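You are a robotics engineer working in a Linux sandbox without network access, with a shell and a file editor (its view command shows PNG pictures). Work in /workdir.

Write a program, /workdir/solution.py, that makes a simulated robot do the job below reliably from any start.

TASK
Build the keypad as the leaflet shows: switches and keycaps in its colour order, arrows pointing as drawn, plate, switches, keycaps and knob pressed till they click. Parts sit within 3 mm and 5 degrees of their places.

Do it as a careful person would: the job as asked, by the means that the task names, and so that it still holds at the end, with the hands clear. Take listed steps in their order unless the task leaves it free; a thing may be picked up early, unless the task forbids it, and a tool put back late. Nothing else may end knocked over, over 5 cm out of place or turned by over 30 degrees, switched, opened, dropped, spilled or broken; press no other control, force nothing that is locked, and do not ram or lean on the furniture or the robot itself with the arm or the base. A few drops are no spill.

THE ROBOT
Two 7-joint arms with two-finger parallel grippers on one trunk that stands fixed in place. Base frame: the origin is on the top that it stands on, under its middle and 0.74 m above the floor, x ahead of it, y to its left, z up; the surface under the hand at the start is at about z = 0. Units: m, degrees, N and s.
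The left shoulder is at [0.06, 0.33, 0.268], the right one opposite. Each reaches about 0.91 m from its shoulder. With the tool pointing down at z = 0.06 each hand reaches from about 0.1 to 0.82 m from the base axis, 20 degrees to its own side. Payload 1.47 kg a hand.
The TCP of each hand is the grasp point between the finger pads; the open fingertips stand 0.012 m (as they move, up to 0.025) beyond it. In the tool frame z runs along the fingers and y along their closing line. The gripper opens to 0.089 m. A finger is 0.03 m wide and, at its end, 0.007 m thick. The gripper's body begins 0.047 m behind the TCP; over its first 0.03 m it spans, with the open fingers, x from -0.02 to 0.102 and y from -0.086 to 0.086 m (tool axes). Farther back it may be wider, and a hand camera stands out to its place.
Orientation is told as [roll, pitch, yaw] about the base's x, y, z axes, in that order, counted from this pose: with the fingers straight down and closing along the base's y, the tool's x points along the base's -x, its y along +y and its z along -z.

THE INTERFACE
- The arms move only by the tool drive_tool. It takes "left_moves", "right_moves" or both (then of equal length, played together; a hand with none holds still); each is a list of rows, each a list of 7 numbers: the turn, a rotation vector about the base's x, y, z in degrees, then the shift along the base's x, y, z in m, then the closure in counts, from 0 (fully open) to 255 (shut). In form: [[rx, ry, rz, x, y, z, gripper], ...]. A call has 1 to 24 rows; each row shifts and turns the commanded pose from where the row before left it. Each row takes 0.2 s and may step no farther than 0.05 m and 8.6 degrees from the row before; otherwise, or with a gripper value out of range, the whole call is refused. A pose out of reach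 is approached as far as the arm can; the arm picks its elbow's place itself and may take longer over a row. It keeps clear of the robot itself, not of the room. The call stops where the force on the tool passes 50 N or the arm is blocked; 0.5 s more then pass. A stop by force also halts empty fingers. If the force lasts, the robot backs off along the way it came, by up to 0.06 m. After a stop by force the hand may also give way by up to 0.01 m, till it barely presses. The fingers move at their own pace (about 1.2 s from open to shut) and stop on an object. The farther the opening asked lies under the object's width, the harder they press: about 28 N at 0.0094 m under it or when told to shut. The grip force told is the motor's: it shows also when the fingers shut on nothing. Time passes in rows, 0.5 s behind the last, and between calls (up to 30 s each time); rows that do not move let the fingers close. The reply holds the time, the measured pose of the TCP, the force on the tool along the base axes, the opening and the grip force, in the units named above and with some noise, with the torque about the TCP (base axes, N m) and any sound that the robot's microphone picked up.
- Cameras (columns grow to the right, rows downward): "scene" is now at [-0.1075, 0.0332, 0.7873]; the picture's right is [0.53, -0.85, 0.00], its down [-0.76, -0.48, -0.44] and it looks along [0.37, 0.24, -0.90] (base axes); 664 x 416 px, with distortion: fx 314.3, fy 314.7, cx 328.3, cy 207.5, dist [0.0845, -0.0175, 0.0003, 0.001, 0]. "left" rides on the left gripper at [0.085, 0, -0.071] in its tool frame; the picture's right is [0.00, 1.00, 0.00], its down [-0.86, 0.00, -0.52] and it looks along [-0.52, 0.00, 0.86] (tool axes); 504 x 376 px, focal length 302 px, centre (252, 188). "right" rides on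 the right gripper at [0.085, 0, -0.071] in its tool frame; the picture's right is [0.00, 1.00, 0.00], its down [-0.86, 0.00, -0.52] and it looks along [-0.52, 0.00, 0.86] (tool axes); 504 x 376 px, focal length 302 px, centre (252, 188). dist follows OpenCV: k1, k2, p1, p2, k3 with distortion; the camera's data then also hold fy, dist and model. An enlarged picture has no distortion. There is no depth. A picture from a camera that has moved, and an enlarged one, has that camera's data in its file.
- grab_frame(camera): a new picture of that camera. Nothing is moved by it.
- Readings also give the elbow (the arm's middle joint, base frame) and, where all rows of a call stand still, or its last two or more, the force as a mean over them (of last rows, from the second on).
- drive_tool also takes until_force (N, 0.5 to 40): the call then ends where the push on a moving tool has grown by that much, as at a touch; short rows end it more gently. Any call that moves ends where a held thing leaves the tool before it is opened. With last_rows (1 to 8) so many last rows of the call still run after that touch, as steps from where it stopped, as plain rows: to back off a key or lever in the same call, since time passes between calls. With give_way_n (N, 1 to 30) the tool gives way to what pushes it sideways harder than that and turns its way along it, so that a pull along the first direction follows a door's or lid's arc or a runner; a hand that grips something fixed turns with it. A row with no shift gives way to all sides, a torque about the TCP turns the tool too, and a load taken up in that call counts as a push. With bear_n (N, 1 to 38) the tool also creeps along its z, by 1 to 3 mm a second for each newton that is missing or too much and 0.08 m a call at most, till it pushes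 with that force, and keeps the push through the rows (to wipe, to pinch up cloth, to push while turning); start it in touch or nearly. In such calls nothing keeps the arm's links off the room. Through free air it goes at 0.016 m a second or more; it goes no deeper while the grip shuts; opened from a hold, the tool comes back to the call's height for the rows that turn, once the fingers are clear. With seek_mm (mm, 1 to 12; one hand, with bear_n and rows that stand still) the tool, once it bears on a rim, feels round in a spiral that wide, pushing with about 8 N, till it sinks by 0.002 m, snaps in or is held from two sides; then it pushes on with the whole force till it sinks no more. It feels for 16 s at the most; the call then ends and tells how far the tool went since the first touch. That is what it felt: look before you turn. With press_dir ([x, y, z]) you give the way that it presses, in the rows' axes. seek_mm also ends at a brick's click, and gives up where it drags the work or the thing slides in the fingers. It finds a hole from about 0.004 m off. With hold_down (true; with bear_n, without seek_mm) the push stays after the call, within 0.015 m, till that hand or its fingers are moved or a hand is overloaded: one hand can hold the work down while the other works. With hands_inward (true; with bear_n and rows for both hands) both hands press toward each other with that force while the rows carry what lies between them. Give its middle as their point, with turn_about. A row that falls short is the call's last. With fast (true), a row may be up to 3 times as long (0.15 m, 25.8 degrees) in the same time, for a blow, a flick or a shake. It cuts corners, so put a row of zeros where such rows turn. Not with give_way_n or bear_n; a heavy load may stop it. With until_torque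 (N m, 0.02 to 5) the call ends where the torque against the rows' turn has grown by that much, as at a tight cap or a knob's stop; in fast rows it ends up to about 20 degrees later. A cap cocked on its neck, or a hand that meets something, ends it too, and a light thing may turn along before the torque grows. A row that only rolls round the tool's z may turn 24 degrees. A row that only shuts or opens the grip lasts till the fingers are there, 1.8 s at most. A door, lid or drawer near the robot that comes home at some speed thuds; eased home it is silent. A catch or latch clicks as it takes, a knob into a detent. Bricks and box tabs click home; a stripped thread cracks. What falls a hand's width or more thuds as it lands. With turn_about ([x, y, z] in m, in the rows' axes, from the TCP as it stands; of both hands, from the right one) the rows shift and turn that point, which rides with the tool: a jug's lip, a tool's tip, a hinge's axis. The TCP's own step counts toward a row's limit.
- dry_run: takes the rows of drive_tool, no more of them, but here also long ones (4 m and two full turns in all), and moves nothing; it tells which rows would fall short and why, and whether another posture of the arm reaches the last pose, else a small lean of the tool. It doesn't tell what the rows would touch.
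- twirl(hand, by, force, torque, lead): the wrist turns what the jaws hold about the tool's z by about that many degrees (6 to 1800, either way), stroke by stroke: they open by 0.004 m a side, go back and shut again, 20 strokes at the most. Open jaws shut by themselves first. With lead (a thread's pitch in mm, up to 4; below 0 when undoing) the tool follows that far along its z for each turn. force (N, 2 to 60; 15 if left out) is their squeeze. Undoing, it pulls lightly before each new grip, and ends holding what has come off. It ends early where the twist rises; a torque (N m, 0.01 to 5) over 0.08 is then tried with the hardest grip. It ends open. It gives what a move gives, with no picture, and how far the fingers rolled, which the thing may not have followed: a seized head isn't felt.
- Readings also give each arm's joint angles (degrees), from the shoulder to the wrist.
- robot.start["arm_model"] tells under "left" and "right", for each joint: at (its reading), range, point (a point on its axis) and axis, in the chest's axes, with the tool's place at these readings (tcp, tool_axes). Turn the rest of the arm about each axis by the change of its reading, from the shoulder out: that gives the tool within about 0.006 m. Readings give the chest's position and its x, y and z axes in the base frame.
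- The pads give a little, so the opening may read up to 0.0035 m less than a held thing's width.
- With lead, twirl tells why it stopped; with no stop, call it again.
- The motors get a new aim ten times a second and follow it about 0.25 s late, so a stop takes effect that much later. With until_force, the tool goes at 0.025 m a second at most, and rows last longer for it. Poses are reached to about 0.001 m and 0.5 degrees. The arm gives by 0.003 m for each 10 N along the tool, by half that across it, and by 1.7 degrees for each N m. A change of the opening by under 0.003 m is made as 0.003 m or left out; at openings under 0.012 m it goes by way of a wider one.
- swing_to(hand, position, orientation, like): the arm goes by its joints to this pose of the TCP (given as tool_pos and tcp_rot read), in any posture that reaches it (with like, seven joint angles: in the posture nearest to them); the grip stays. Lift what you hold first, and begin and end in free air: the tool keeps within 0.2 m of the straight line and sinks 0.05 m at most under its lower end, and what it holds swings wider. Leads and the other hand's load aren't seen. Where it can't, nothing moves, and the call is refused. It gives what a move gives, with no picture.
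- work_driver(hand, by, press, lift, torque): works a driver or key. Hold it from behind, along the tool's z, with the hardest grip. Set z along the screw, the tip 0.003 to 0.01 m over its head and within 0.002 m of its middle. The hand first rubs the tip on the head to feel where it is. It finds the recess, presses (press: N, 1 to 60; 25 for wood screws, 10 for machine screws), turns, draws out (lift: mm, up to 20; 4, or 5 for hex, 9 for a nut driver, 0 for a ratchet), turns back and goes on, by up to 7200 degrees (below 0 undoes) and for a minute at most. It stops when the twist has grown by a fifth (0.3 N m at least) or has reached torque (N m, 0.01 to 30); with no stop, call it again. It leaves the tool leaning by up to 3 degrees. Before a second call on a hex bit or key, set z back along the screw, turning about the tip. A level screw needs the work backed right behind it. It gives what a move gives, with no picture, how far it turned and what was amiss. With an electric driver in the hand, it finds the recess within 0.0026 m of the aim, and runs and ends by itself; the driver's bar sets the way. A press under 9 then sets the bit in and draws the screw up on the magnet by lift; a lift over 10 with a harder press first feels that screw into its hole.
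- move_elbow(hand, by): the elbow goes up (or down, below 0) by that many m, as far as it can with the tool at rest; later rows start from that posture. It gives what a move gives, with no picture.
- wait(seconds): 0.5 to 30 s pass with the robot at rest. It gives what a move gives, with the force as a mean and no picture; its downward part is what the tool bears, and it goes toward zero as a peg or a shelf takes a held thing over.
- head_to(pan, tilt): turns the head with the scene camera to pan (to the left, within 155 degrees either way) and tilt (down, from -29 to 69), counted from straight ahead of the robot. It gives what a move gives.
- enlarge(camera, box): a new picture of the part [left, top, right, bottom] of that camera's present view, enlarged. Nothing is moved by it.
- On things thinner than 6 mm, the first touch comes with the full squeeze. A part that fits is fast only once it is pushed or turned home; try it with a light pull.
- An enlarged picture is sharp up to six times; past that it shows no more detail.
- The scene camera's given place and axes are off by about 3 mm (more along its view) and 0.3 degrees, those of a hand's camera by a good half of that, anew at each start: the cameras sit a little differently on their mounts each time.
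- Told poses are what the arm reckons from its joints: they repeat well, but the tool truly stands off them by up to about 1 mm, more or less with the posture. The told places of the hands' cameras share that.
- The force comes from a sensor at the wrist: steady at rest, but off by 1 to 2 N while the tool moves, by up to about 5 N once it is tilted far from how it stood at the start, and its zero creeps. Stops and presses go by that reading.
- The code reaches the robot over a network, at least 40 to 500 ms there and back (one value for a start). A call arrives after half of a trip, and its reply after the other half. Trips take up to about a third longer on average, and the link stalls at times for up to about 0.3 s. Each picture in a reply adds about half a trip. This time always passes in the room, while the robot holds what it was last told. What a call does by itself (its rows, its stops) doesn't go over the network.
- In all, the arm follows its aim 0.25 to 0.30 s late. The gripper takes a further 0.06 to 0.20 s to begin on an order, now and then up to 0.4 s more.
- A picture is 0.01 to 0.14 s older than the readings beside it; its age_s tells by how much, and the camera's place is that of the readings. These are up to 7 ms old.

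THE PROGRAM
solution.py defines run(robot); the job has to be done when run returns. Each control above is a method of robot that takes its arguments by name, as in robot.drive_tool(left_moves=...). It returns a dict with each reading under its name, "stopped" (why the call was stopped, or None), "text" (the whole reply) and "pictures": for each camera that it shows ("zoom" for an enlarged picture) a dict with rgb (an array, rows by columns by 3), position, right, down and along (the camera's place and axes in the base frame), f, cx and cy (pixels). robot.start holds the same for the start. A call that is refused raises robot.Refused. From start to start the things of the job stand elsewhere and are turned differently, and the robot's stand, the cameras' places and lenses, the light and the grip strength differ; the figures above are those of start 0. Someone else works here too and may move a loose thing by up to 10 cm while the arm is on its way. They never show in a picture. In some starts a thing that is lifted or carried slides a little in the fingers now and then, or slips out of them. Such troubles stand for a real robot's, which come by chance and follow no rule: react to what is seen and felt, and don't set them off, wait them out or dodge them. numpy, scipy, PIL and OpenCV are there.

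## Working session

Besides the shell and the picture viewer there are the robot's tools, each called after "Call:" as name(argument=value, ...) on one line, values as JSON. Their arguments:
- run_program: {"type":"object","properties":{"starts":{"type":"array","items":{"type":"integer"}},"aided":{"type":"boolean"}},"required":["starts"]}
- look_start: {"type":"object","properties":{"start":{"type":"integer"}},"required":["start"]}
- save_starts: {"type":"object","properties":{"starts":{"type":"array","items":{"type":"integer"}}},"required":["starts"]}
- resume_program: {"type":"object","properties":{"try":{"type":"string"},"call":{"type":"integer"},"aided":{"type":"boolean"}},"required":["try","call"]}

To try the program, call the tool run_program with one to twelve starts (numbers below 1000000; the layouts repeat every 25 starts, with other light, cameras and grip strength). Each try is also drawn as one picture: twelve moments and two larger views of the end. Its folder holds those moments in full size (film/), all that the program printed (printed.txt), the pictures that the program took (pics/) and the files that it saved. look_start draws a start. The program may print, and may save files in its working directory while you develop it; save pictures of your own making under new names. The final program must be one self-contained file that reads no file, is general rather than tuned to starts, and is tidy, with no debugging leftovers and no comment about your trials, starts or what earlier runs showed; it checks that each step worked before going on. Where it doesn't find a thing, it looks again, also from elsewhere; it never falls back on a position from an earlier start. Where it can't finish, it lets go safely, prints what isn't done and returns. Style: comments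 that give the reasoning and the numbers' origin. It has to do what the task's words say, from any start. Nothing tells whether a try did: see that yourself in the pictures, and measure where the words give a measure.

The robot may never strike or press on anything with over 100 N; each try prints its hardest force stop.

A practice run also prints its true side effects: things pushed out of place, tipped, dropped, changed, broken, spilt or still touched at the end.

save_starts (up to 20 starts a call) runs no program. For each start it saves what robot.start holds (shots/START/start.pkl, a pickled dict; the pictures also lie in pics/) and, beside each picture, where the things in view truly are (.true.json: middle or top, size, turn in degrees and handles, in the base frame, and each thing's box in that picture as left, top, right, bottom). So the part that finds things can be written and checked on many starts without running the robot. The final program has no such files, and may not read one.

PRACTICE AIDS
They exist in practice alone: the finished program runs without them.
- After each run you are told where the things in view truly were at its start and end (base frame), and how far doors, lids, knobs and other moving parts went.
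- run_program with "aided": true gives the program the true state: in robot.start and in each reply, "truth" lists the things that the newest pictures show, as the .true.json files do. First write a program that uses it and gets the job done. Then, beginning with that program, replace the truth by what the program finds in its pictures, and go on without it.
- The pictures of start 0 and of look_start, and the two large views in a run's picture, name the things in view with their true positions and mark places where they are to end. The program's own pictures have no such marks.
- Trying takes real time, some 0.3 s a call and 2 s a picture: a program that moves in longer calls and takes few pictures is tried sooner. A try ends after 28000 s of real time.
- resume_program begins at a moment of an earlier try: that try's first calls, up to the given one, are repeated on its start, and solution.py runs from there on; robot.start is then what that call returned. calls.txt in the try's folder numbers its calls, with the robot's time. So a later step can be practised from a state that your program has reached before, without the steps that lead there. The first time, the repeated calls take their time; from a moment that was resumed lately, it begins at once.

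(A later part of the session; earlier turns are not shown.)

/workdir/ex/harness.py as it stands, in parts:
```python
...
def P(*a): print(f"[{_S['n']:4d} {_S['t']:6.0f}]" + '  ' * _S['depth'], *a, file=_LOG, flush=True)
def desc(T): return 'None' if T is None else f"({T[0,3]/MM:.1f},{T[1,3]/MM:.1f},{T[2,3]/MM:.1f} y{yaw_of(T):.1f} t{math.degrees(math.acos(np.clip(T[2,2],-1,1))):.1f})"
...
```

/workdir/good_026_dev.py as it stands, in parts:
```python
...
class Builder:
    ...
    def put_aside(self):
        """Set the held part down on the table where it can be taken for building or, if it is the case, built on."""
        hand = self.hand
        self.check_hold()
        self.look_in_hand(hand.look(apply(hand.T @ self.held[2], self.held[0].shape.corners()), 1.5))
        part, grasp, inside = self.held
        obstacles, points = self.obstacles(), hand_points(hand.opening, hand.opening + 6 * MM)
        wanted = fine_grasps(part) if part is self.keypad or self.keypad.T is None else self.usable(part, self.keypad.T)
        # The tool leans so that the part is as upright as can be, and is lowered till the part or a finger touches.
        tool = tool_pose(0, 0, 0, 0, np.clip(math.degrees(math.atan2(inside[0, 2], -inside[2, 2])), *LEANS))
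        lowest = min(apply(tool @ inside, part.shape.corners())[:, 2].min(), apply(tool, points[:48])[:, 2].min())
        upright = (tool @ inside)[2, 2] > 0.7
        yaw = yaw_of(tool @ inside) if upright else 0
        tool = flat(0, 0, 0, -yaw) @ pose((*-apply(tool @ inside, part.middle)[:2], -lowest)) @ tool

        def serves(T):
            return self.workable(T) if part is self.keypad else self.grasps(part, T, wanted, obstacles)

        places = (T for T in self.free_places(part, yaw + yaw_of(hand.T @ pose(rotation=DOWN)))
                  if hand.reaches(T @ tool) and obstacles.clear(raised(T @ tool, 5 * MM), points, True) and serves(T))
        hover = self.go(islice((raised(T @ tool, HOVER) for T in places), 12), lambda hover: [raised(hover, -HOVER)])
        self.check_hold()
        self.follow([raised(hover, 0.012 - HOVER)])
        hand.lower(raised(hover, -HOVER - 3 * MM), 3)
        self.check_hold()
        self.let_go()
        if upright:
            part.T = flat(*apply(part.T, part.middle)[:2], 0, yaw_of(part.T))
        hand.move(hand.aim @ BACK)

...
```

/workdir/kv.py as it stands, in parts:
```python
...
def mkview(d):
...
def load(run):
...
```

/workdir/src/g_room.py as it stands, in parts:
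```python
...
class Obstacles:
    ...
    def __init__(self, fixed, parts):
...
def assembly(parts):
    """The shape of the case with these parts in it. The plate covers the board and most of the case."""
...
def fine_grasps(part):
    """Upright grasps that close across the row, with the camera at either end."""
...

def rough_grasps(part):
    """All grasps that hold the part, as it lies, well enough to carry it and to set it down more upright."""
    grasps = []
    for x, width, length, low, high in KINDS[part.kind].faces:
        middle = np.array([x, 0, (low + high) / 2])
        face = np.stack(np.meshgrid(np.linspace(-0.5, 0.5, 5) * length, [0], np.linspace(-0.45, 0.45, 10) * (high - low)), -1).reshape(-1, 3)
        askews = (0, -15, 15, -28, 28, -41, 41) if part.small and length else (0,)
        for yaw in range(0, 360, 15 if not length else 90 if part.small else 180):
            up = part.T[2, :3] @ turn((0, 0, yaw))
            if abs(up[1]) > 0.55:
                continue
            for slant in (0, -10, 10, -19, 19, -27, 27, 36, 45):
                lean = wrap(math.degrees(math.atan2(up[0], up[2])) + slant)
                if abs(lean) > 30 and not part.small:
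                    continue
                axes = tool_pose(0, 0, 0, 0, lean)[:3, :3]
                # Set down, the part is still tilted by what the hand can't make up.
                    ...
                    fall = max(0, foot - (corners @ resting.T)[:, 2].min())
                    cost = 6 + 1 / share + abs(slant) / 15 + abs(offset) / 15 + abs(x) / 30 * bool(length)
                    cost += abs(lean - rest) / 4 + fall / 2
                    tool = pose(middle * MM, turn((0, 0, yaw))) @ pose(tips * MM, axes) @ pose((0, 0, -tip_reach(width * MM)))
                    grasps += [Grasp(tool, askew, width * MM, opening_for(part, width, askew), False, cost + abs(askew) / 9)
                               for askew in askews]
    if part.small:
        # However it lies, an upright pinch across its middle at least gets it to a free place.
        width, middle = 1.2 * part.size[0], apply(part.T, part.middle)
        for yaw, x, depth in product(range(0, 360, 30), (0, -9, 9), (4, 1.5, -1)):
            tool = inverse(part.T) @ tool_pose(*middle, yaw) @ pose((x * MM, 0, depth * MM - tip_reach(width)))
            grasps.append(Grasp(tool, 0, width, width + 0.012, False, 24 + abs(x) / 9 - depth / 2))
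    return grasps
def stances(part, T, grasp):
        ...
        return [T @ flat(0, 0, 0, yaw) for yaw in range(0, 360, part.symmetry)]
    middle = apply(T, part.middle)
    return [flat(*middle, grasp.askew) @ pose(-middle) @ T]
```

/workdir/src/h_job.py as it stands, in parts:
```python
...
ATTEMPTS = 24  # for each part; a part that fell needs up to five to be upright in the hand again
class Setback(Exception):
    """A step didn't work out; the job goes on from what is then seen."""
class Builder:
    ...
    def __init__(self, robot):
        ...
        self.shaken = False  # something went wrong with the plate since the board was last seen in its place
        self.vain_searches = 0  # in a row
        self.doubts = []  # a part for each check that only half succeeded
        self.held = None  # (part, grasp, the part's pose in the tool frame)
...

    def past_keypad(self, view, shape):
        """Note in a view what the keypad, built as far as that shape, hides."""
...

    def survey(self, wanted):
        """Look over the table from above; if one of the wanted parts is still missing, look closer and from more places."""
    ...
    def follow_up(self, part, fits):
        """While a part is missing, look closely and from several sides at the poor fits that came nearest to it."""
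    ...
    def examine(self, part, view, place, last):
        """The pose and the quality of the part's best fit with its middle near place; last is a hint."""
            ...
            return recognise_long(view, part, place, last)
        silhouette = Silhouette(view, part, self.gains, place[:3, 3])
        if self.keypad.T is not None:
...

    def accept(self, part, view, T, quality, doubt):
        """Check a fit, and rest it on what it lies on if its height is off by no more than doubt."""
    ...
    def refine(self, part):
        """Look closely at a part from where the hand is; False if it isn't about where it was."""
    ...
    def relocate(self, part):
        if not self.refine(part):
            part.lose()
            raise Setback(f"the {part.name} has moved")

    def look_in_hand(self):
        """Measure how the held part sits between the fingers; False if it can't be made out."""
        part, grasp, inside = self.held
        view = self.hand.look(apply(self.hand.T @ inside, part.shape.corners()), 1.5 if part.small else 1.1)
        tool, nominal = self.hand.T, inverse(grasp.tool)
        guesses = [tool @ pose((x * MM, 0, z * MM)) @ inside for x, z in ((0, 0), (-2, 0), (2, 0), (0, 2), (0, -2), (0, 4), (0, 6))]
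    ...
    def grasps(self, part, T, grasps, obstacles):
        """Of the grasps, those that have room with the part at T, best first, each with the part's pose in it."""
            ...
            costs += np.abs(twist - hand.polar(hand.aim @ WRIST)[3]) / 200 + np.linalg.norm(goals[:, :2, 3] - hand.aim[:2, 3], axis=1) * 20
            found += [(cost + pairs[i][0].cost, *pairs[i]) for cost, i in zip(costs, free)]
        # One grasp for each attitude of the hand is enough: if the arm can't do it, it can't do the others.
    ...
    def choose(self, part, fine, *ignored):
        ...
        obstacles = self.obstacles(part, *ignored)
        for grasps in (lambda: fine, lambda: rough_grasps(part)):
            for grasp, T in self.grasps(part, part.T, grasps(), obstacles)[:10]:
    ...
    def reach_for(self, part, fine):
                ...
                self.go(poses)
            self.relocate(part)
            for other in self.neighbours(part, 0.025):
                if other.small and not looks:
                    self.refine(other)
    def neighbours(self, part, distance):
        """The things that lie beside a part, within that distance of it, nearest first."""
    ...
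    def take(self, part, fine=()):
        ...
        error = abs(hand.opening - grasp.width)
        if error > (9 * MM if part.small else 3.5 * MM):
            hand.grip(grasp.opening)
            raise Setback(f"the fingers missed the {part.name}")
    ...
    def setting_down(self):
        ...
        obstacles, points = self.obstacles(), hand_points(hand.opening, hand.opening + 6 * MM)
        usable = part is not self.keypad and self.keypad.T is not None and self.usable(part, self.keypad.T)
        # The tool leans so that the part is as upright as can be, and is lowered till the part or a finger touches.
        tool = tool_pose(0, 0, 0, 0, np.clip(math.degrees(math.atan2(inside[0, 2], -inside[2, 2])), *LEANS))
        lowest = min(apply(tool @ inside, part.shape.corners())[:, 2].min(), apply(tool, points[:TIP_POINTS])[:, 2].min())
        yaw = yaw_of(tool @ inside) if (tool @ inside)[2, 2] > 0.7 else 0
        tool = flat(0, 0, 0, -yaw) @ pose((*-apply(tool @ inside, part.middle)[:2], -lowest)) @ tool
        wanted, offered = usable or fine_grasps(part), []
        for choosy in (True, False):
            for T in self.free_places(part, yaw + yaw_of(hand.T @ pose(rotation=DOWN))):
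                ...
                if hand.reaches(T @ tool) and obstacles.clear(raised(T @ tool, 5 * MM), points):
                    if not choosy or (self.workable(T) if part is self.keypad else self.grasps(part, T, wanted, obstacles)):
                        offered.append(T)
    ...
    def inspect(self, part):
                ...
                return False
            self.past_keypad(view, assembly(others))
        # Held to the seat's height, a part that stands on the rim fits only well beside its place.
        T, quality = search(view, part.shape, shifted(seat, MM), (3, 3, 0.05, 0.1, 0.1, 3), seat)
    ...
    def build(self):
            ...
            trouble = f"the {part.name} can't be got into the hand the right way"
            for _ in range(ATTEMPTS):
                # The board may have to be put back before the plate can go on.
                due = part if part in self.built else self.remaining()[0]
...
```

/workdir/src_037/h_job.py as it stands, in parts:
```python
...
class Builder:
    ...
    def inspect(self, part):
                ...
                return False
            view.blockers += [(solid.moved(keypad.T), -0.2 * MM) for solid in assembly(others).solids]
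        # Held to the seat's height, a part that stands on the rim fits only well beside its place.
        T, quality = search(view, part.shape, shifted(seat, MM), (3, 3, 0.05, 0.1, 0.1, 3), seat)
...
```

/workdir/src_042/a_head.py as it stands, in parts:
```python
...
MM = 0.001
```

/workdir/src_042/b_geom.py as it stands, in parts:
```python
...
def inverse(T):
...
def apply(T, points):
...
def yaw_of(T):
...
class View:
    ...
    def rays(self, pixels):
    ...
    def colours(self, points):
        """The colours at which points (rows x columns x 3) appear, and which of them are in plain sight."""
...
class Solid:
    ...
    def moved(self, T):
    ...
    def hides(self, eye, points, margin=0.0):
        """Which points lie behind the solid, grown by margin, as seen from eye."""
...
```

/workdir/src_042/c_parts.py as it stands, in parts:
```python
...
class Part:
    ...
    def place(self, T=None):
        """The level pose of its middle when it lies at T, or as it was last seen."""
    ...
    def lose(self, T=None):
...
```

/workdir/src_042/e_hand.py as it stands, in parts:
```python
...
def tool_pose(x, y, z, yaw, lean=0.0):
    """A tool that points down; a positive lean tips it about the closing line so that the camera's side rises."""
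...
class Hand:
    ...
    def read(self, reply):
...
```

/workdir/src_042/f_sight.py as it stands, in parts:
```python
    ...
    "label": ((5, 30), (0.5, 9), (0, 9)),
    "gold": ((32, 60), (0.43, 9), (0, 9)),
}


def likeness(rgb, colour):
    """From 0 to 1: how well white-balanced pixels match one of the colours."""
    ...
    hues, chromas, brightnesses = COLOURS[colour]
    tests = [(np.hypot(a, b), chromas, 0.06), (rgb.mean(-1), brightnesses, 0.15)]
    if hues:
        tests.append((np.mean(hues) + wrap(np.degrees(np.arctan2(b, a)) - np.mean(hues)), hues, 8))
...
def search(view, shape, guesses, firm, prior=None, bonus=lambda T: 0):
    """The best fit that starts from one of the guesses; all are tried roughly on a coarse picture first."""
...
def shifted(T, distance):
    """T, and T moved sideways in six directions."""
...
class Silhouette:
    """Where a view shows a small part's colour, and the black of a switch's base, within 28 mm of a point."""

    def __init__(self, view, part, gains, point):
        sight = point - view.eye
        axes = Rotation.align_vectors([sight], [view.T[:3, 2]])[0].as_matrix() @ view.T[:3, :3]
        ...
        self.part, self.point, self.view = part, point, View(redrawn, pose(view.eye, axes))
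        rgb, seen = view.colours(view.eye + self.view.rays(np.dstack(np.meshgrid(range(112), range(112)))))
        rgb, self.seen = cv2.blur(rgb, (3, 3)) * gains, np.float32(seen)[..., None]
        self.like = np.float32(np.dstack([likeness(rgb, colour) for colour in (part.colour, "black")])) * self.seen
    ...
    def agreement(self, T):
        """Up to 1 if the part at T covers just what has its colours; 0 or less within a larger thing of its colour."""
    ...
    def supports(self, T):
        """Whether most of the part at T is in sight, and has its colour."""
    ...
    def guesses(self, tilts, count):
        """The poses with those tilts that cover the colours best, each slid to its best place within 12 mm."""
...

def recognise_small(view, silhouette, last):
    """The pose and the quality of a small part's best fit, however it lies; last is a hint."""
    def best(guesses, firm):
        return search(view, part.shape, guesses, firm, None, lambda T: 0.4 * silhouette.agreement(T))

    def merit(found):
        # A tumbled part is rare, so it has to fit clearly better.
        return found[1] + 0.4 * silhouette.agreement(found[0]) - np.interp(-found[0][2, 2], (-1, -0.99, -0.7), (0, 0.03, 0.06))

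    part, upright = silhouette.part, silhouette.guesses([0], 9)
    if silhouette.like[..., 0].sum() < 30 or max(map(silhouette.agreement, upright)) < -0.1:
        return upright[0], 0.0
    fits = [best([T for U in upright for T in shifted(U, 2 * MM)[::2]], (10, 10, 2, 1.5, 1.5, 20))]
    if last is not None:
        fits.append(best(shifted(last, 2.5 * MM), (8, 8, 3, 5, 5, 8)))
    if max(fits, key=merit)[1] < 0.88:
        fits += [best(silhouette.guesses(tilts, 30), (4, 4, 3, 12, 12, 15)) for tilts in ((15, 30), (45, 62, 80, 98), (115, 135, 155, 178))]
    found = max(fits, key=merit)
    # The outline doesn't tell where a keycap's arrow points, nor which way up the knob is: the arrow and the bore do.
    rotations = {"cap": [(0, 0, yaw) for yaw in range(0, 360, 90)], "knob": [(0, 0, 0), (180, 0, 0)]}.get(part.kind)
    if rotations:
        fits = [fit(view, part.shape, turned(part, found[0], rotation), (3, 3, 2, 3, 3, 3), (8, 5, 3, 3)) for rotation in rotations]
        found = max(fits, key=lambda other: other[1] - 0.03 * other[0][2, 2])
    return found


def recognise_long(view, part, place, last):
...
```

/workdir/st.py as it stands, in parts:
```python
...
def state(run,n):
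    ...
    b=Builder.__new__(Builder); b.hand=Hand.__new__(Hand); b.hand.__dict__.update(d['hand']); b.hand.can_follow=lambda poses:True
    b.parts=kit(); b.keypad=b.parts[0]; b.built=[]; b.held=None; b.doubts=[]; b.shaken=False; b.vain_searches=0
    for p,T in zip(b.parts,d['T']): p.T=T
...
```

```bash
cd /workdir && python3 - <<'EOF'
def rep(a,b):
    global s
    assert s.count(a)==1,(a,s.count(a)); s=s.replace(a,b)
def between(a,b,new):
    global s
    i=s.index(a); j=s.index(b,i); s=s[:i]+new+s[j:]
p='src/f_sight.py'; s=open(p).read()
rep('''    "gold": ((32, 60), (0.43, 9), (0, 9)),
}
''','''    "gold": ((32, 60), (0.43, 9), (0, 9)),
}
# Shade takes chroma away. Below this brightness the least chroma asked for falls with it.
SHADE = {"red": 0.35, "blue": 0.6, "yellow": 0.78, "orange": 0.53, "gold": 0.7}
''')
rep('''    tests = [(np.hypot(a, b), chromas, 0.06), (rgb.mean(-1), brightnesses, 0.15)]
''','''    brightness = rgb.mean(-1)
    chroma = np.hypot(a, b) * np.maximum(1, SHADE.get(colour, 0) / (brightness + 0.05))
    tests = [(chroma, chromas, 0.06), (brightness, brightnesses, 0.15)]
''')
rep('''    def __init__(self, view, part, gains, point):''','''    def __init__(self, view, part, gains, point, screens=()):''')
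rep('''within 28 mm of a point."""''','''within 28 mm of a point.

    screens are solids that may stand in front of the part.
    """''')
rep('''        rgb, seen = view.colours(view.eye + self.view.rays(np.dstack(np.meshgrid(range(112), range(112)))))
''','''        rays = self.view.rays(np.dstack(np.meshgrid(range(112), range(112))))
        points = view.eye + rays * (np.linalg.norm(sight) - 0.75 * part.size[0])
        rgb, seen = view.colours(points)
        for solid in screens:
            seen &= ~solid.hides(view.eye, points.reshape(-1, 3)).reshape(seen.shape)
''')
between('def recognise_small(','    # The outline doesn','''def recognise_small(view, silhouette, last):
    """The pose and the quality of a small part's best fit, however it lies; last is where it is expected, if anywhere."""
    def best(guesses, firm):
        return search(view, part.shape, guesses, firm, None, lambda T: 0.4 * silhouette.agreement(T))

    def expected(T):
        return (last is not None and np.linalg.norm(apply(T, part.middle) - apply(last, part.middle)) < 4 * MM
                and T[:3, 2] @ last[:3, 2] > math.cos(math.radians(12)))

    def merit(found):
        # A part that is tumbled, or lies otherwise than expected, has to fit clearly better.
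        tumbled = np.interp(-found[0][2, 2], (-1, -0.99, -0.7), (0, 0.03, 0.06))
        return found[1] + 0.4 * silhouette.agreement(found[0]) - tumbled + 0.05 * expected(found[0])

    part, upright = silhouette.part, silhouette.guesses([0], 9)
    fits = [(upright[0], 0.0) if last is None else best(shifted(last, 2.5 * MM), (8, 8, 3, 5, 5, 8))]
    if silhouette.like[..., 0].sum() > 30 and max(map(silhouette.agreement, upright)) > -0.1:
        fits.append(best([T for U in upright for T in shifted(U, 2 * MM)[::2]], (10, 10, 2, 1.5, 1.5, 20)))
        if max(fits, key=merit)[1] < 0.88:
            fits += [best(silhouette.guesses(tilts, 30), (4, 4, 3, 12, 12, 15))
                     for tilts in ((15, 30), (45, 62, 80, 98), (115, 135, 155, 178))]
    found = max(fits, key=merit)
    if not found[1]:
        return found
''')
rep('''        found = max(fits, key=lambda other: other[1] - 0.03 * other[0][2, 2])
    return found
''','''        found = max(fits, key=lambda other: other[1] - 0.03 * other[0][2, 2])
    # Edges in the expected place are proof enough, even if the colour is hidden.
    return found[0], found[1] * (expected(found[0]) or silhouette.supports(found[0]))
''')
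open(p,'w').write(s)

p='src/h_job.py'; s=open(p).read()
between('''        silhouette = Silhouette(view, part, self.gains, place[:3, 3])''','    def accept(','''        screens = [] if self.keypad.T is None else [solid.moved(self.keypad.T) for solid in self.keypad.shape.solids]
        silhouette = Silhouette(view, part, self.gains, place[:3, 3], screens)
        view.blockers += [(solid, -0.2 * MM) for solid in screens]
        return recognise_small(view, silhouette, last)

''')
between('    def past_keypad(','    def survey(','')
rep('''            self.past_keypad(view, assembly(others))
''','''            view.blockers += [(solid.moved(keypad.T), -0.2 * MM) for solid in assembly(others).solids]
''')
rep('''            self.relocate(part)
            for other in self.neighbours(part, 0.025):
''','''            if not self.refine(part):
                # It may only be hidden from this side.
                T = part.T
                part.lose()
                self.follow_up(part, [(1, T)])
                if part.T is None:
                    raise Setback(f"the {part.name} has moved")
            for other in self.neighbours(part, 0.025):
''')
rep('''        if error > (9 * MM if part.small else 3.5 * MM):
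''','''        # A small part may have turned between the fingers; only the stem of a switch is narrower than 6 mm.
        if hand.opening < 6 * MM if part.small else error > 3.5 * MM:
''')
rep('''        usable = part is not self.keypad and self.keypad.T is not None and self.usable(part, self.keypad.T)
''','')
rep('''        yaw = yaw_of(tool @ inside) if (tool @ inside)[2, 2] > 0.7 else 0
''','''        upright = (tool @ inside)[2, 2] > 0.7
        yaw = yaw_of(tool @ inside) if upright else 0
''')
rep('''        wanted, offered = usable or fine_grasps(part), []
''','''        if not upright:
            # It has to be taken again and turned further, with a hand that leans the other way.
            lying, wanted = tool @ inside, rough_grasps(part, tool @ inside)
            least = min((grasp.cost for grasp in wanted), default=0)
            wanted = [grasp for grasp in wanted if grasp.cost < least + 6]
        else:
            usable = part is not self.keypad and self.keypad.T is not None and self.usable(part, self.keypad.T)
            lying, wanted = np.eye(4), usable or fine_grasps(part)
        offered = []
''')
rep("else self.grasps(part, T, wanted, obstacles)):","else self.grasps(part, T @ lying, wanted, obstacles)):")
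rep("lambda: rough_grasps(part))","lambda: rough_grasps(part, part.T))")
rep('''            found += [(cost''','''            costs += self.waywardness * np.cos(np.radians(twist) + self.waywardness)
            found += [(cost''')
rep('''        self.vain_searches = 0  # in a row
''','''        self.waywardness = 0  # after many attempts at one part, grasps from changing sides are favoured
        self.vain_searches = 0  # in a row
''')
rep('''            for _ in range(ATTEMPTS):
''','''            for count in range(ATTEMPTS):
                self.waywardness = 2 * max(0, count - 5) * (count % 3 == 0)
''')
open(p,'w').write(s)

p='src/g_room.py'; s=open(p).read()
rep('''def rough_grasps(part):
    """All grasps that hold the part, as it lies, well enough''','''def rough_grasps(part, T):
    """All grasps that hold the part at T well enough''')
rep("up = part.T[2, :3]","up = T[2, :3]")
rep("apply(part.T, part.middle)\n        for yaw, x","apply(T, part.middle)\n        for yaw, x")
rep("inverse(part.T) @ tool_pose(*middle","inverse(T) @ tool_pose(*middle")
rep("24 + abs(x) / 9","50 + abs(x) / 9")
open(p,'w').write(s)
p='st.py'; s=open(p).read()
s=s.replace("b.doubts=[];","b.doubts=[]; b.waywardness=0;")
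open(p,'w').write(s)
EOF
cat > t33.py <<'EOF'
from kv import *
from st import state
import sys,time
for a in sys.argv[1:]:
    run,n=a.split(':'); n=int(n); K=load(run); b=state(run,n)
    k=[k for k in K if k['n']==n and k['tag'] in('exam','see')][0]; p=b.P[k['name']]
    last=k.get('last')
    if last is None: last=[x for x in K if x['n']<n and x['name']==k['name'] and x.get('ok')][-1]['T']
    v=mkview(k['view']); v.blockers=v.blockers[:4]; t=time.time()
    T,q=b.examine(p,v,p.place(last),last); print(a,k['name'],desc(last),'->',desc(T),round(q,2),round(time.time()-t,1))
EOF
python3 t33.py 045_start30:492 045_start35:383 045_start31:232 045_start31:332 045_start34:210 045_start30:508 040_start27:970; python3 t25.py
```

```text
045_start30:492 yellow switch p=[293.14  89.43  13.47] yaw=113.48 tilt=32.63 -> p=[292.8   88.77  13.81] yaw=114.95 tilt=32.32 0.92 0.8
045_start35:383 yellow switch p=[309.4  206.45   9.23] yaw=102.78 tilt=88.08 -> p=[308.94 206.42   9.23] yaw=112.84 tilt=80.03 0.87 3.2
045_start31:232 red switch p=[314.98 237.47   0.  ] yaw=68.17 tilt=0.00 -> p=[ 3.1065e+02  2.3857e+02 -1.9000e-01] yaw=69.40 tilt=4.44 0.01 0.2
045_start31:332 blue switch p=[208.03 235.76  13.95] yaw=-93.45 tilt=32.44 -> p=[208.03 235.76  13.95] yaw=-93.45 tilt=32.44 0.0 0.1
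045_start34:210 red switch p=[209.57 -17.82   6.  ] yaw=-10.21 tilt=0.00 -> p=[205.76 -23.12   5.41] yaw=-7.42 tilt=1.63 0.0 0.2
045_start30:508 yellow switch p=[293.21  90.34  15.37] yaw=113.48 tilt=32.63 -> p=[292.95  88.52  16.35] yaw=113.93 tilt=32.25 0.9 0.8
0 case:1,3,0.47/0.53 boar:0,4,0.42/0.30 plat:0,0,0.90/0.58
1 case:0,2,0.56/0.47 boar:0,3,0.56/0.37 plat:0,1,0.83/0.54
2 case:1,1,0.52/0.54 boar:0,4,0.33/0.32 plat:0,1,0.88/0.56 yell:1,2,0.95/0.99
3 case:0,1,0.58/0.48 boar:0,3,0.41/0.32 plat:0,2,0.82/0.54 yell:1,2,0.90/0.97 gree:0,6,0.83/0.61
4 case:0,2,0.54/0.53 boar:0,5,0.46/0.33 plat:0,1,0.87/0.55 knob:1,1,0.94/0.97
5 case:0,1,0.55/0.48 boar:0,5,0.40/0.34 plat:0,2,0.82/0.53
6 case:1,2,0.47/0.48 boar:0,2,0.49/0.31 plat:0,3,0.81/0.53 yell:1,3,0.91/0.98
7 case:0,1,0.54/0.53 boar:0,3,0.47/0.32 plat:0,1,0.88/0.55 yell:1,1,0.95/0.99
8 case:0,1,0.60/0.53 boar:0,2,0.49/0.38 plat:0,1,0.89/0.54 knob:1,3,0.95/0.97
9 case:0,2,0.60/0.53 boar:0,7,0.40/0.29 plat:0,1,0.88/0.53 yell:1,1,0.99/0.99
10 case:1,1,0.45/0.46 boar:0,6,0.56/0.37 plat:0,1,0.80/0.52
11 case:1,1,0.44/0.52 boar:0,6,0.52/0.34 plat:0,1,0.88/0.54
red switch ['4mm 0.43', '441mm 0.63', '413mm 0.63', '424mm 0.55', '398mm 0.53', '397mm 0.22']
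orange keycap ['5mm 0.61', '538mm 0.62', '528mm 0.35', '570mm 0.32']
brown switch ['4mm 0.66', '440mm 0.40', '230mm 0.28', '139mm 0.18', '223mm 0.23', '262mm 0.21']
orange keycap 3 ['11mm 0.55', '535mm 0.58', '523mm 0.36', '564mm 0.20']
orange keycap 5 ['7mm 0.58', '535mm 0.58', '560mm 0.25', '570mm 0.23', '523mm 0.18']
brown switch 3 ['3mm 0.64', '441mm 0.78', '44mm 0.12', '324mm 0.24', '207mm 0.17', '393mm 0.20']Traceback (most recent call last):
  File "/workdir/t33.py", line 8, in <module>
    if last is None: last=[x for x in K if x['n']<n and x['name']==k['name'] and x.get('ok')][-1]['T']
                          ~~~~~~~~~~~~~~~~~~~~~~~~~~~~~~~~~~~~~~~~~~~~~~~~~~~~~~~~~~~~~~~~~~~^^^^
IndexError: list index out of range
```

```bash
cd /workdir && cat mk.sh && wc -l src/*.py ex/*.py && ls
```

```text
#!/bin/bash
cd /workdir
if [ "$1" = final ]; then cat src/[a-y]*.py > solution.py; else cat src/[a-y]*.py ex/harness.py $1 > solution.py; fi
python3 -m py_compile solution.py && wc -l solution.py
    11 src/a_head.py
   216 src/b_geom.py
   102 src/c_parts.py
    70 src/d_fit.py
   218 src/e_hand.py
   296 src/f_sight.py
   173 src/g_room.py
   794 src/h_job.py
    26 ex/chaos.py
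    27 ex/e1.py
    32 ex/e2.py
    31 ex/e3.py
    39 ex/e4.py
    40 ex/e5.py
    37 ex/e6.py
    88 ex/h1.py
   127 ex/harness.py
    40 ex/lib.py
    14 ex/m1.py
    34 ex/p1.py
    60 ex/p2.py
    19 ex/p3.py
    18 ex/p4.py
    35 ex/p5.py
    29 ex/p6.py
    29 ex/p7.py
    36 ex/p8.py
    22 ex/pc.py
     7 ex/resume.py
    21 ex/s1.py
     1 ex/x0.py
  2692 total
__pycache__
bd.pkl
bp.py
cal1.py
cal2.py
cal3.py
cal4.py
cal5.py
cal6.py
cal7.py
cal8.py
dev.py
ds.py
ex
fing.pkl
good_026_dev.py
good_036_dev.py
ins.py
kv.py
kv2.py
lg.sh
mk.sh
mont.py
pics
rs.py
runs
sb.sh
sheet.py
shots
show.py
sil.py
solution.py
src
src_037
src_042
st.py
start0
t1.py
t10.py
t11.py
t12.py
t13.py
t14.py
t15.py
t2.py
t20.py
t21.py
t22.py
t23.py
t24.py
t25.py
t26.py
t27.py
t3.py
t30.py
t31.py
t32.py
t33.py
t4.py
t5.py
t6.py
t7.py
t8.py
t9.py
v
v.png
v2.png
```

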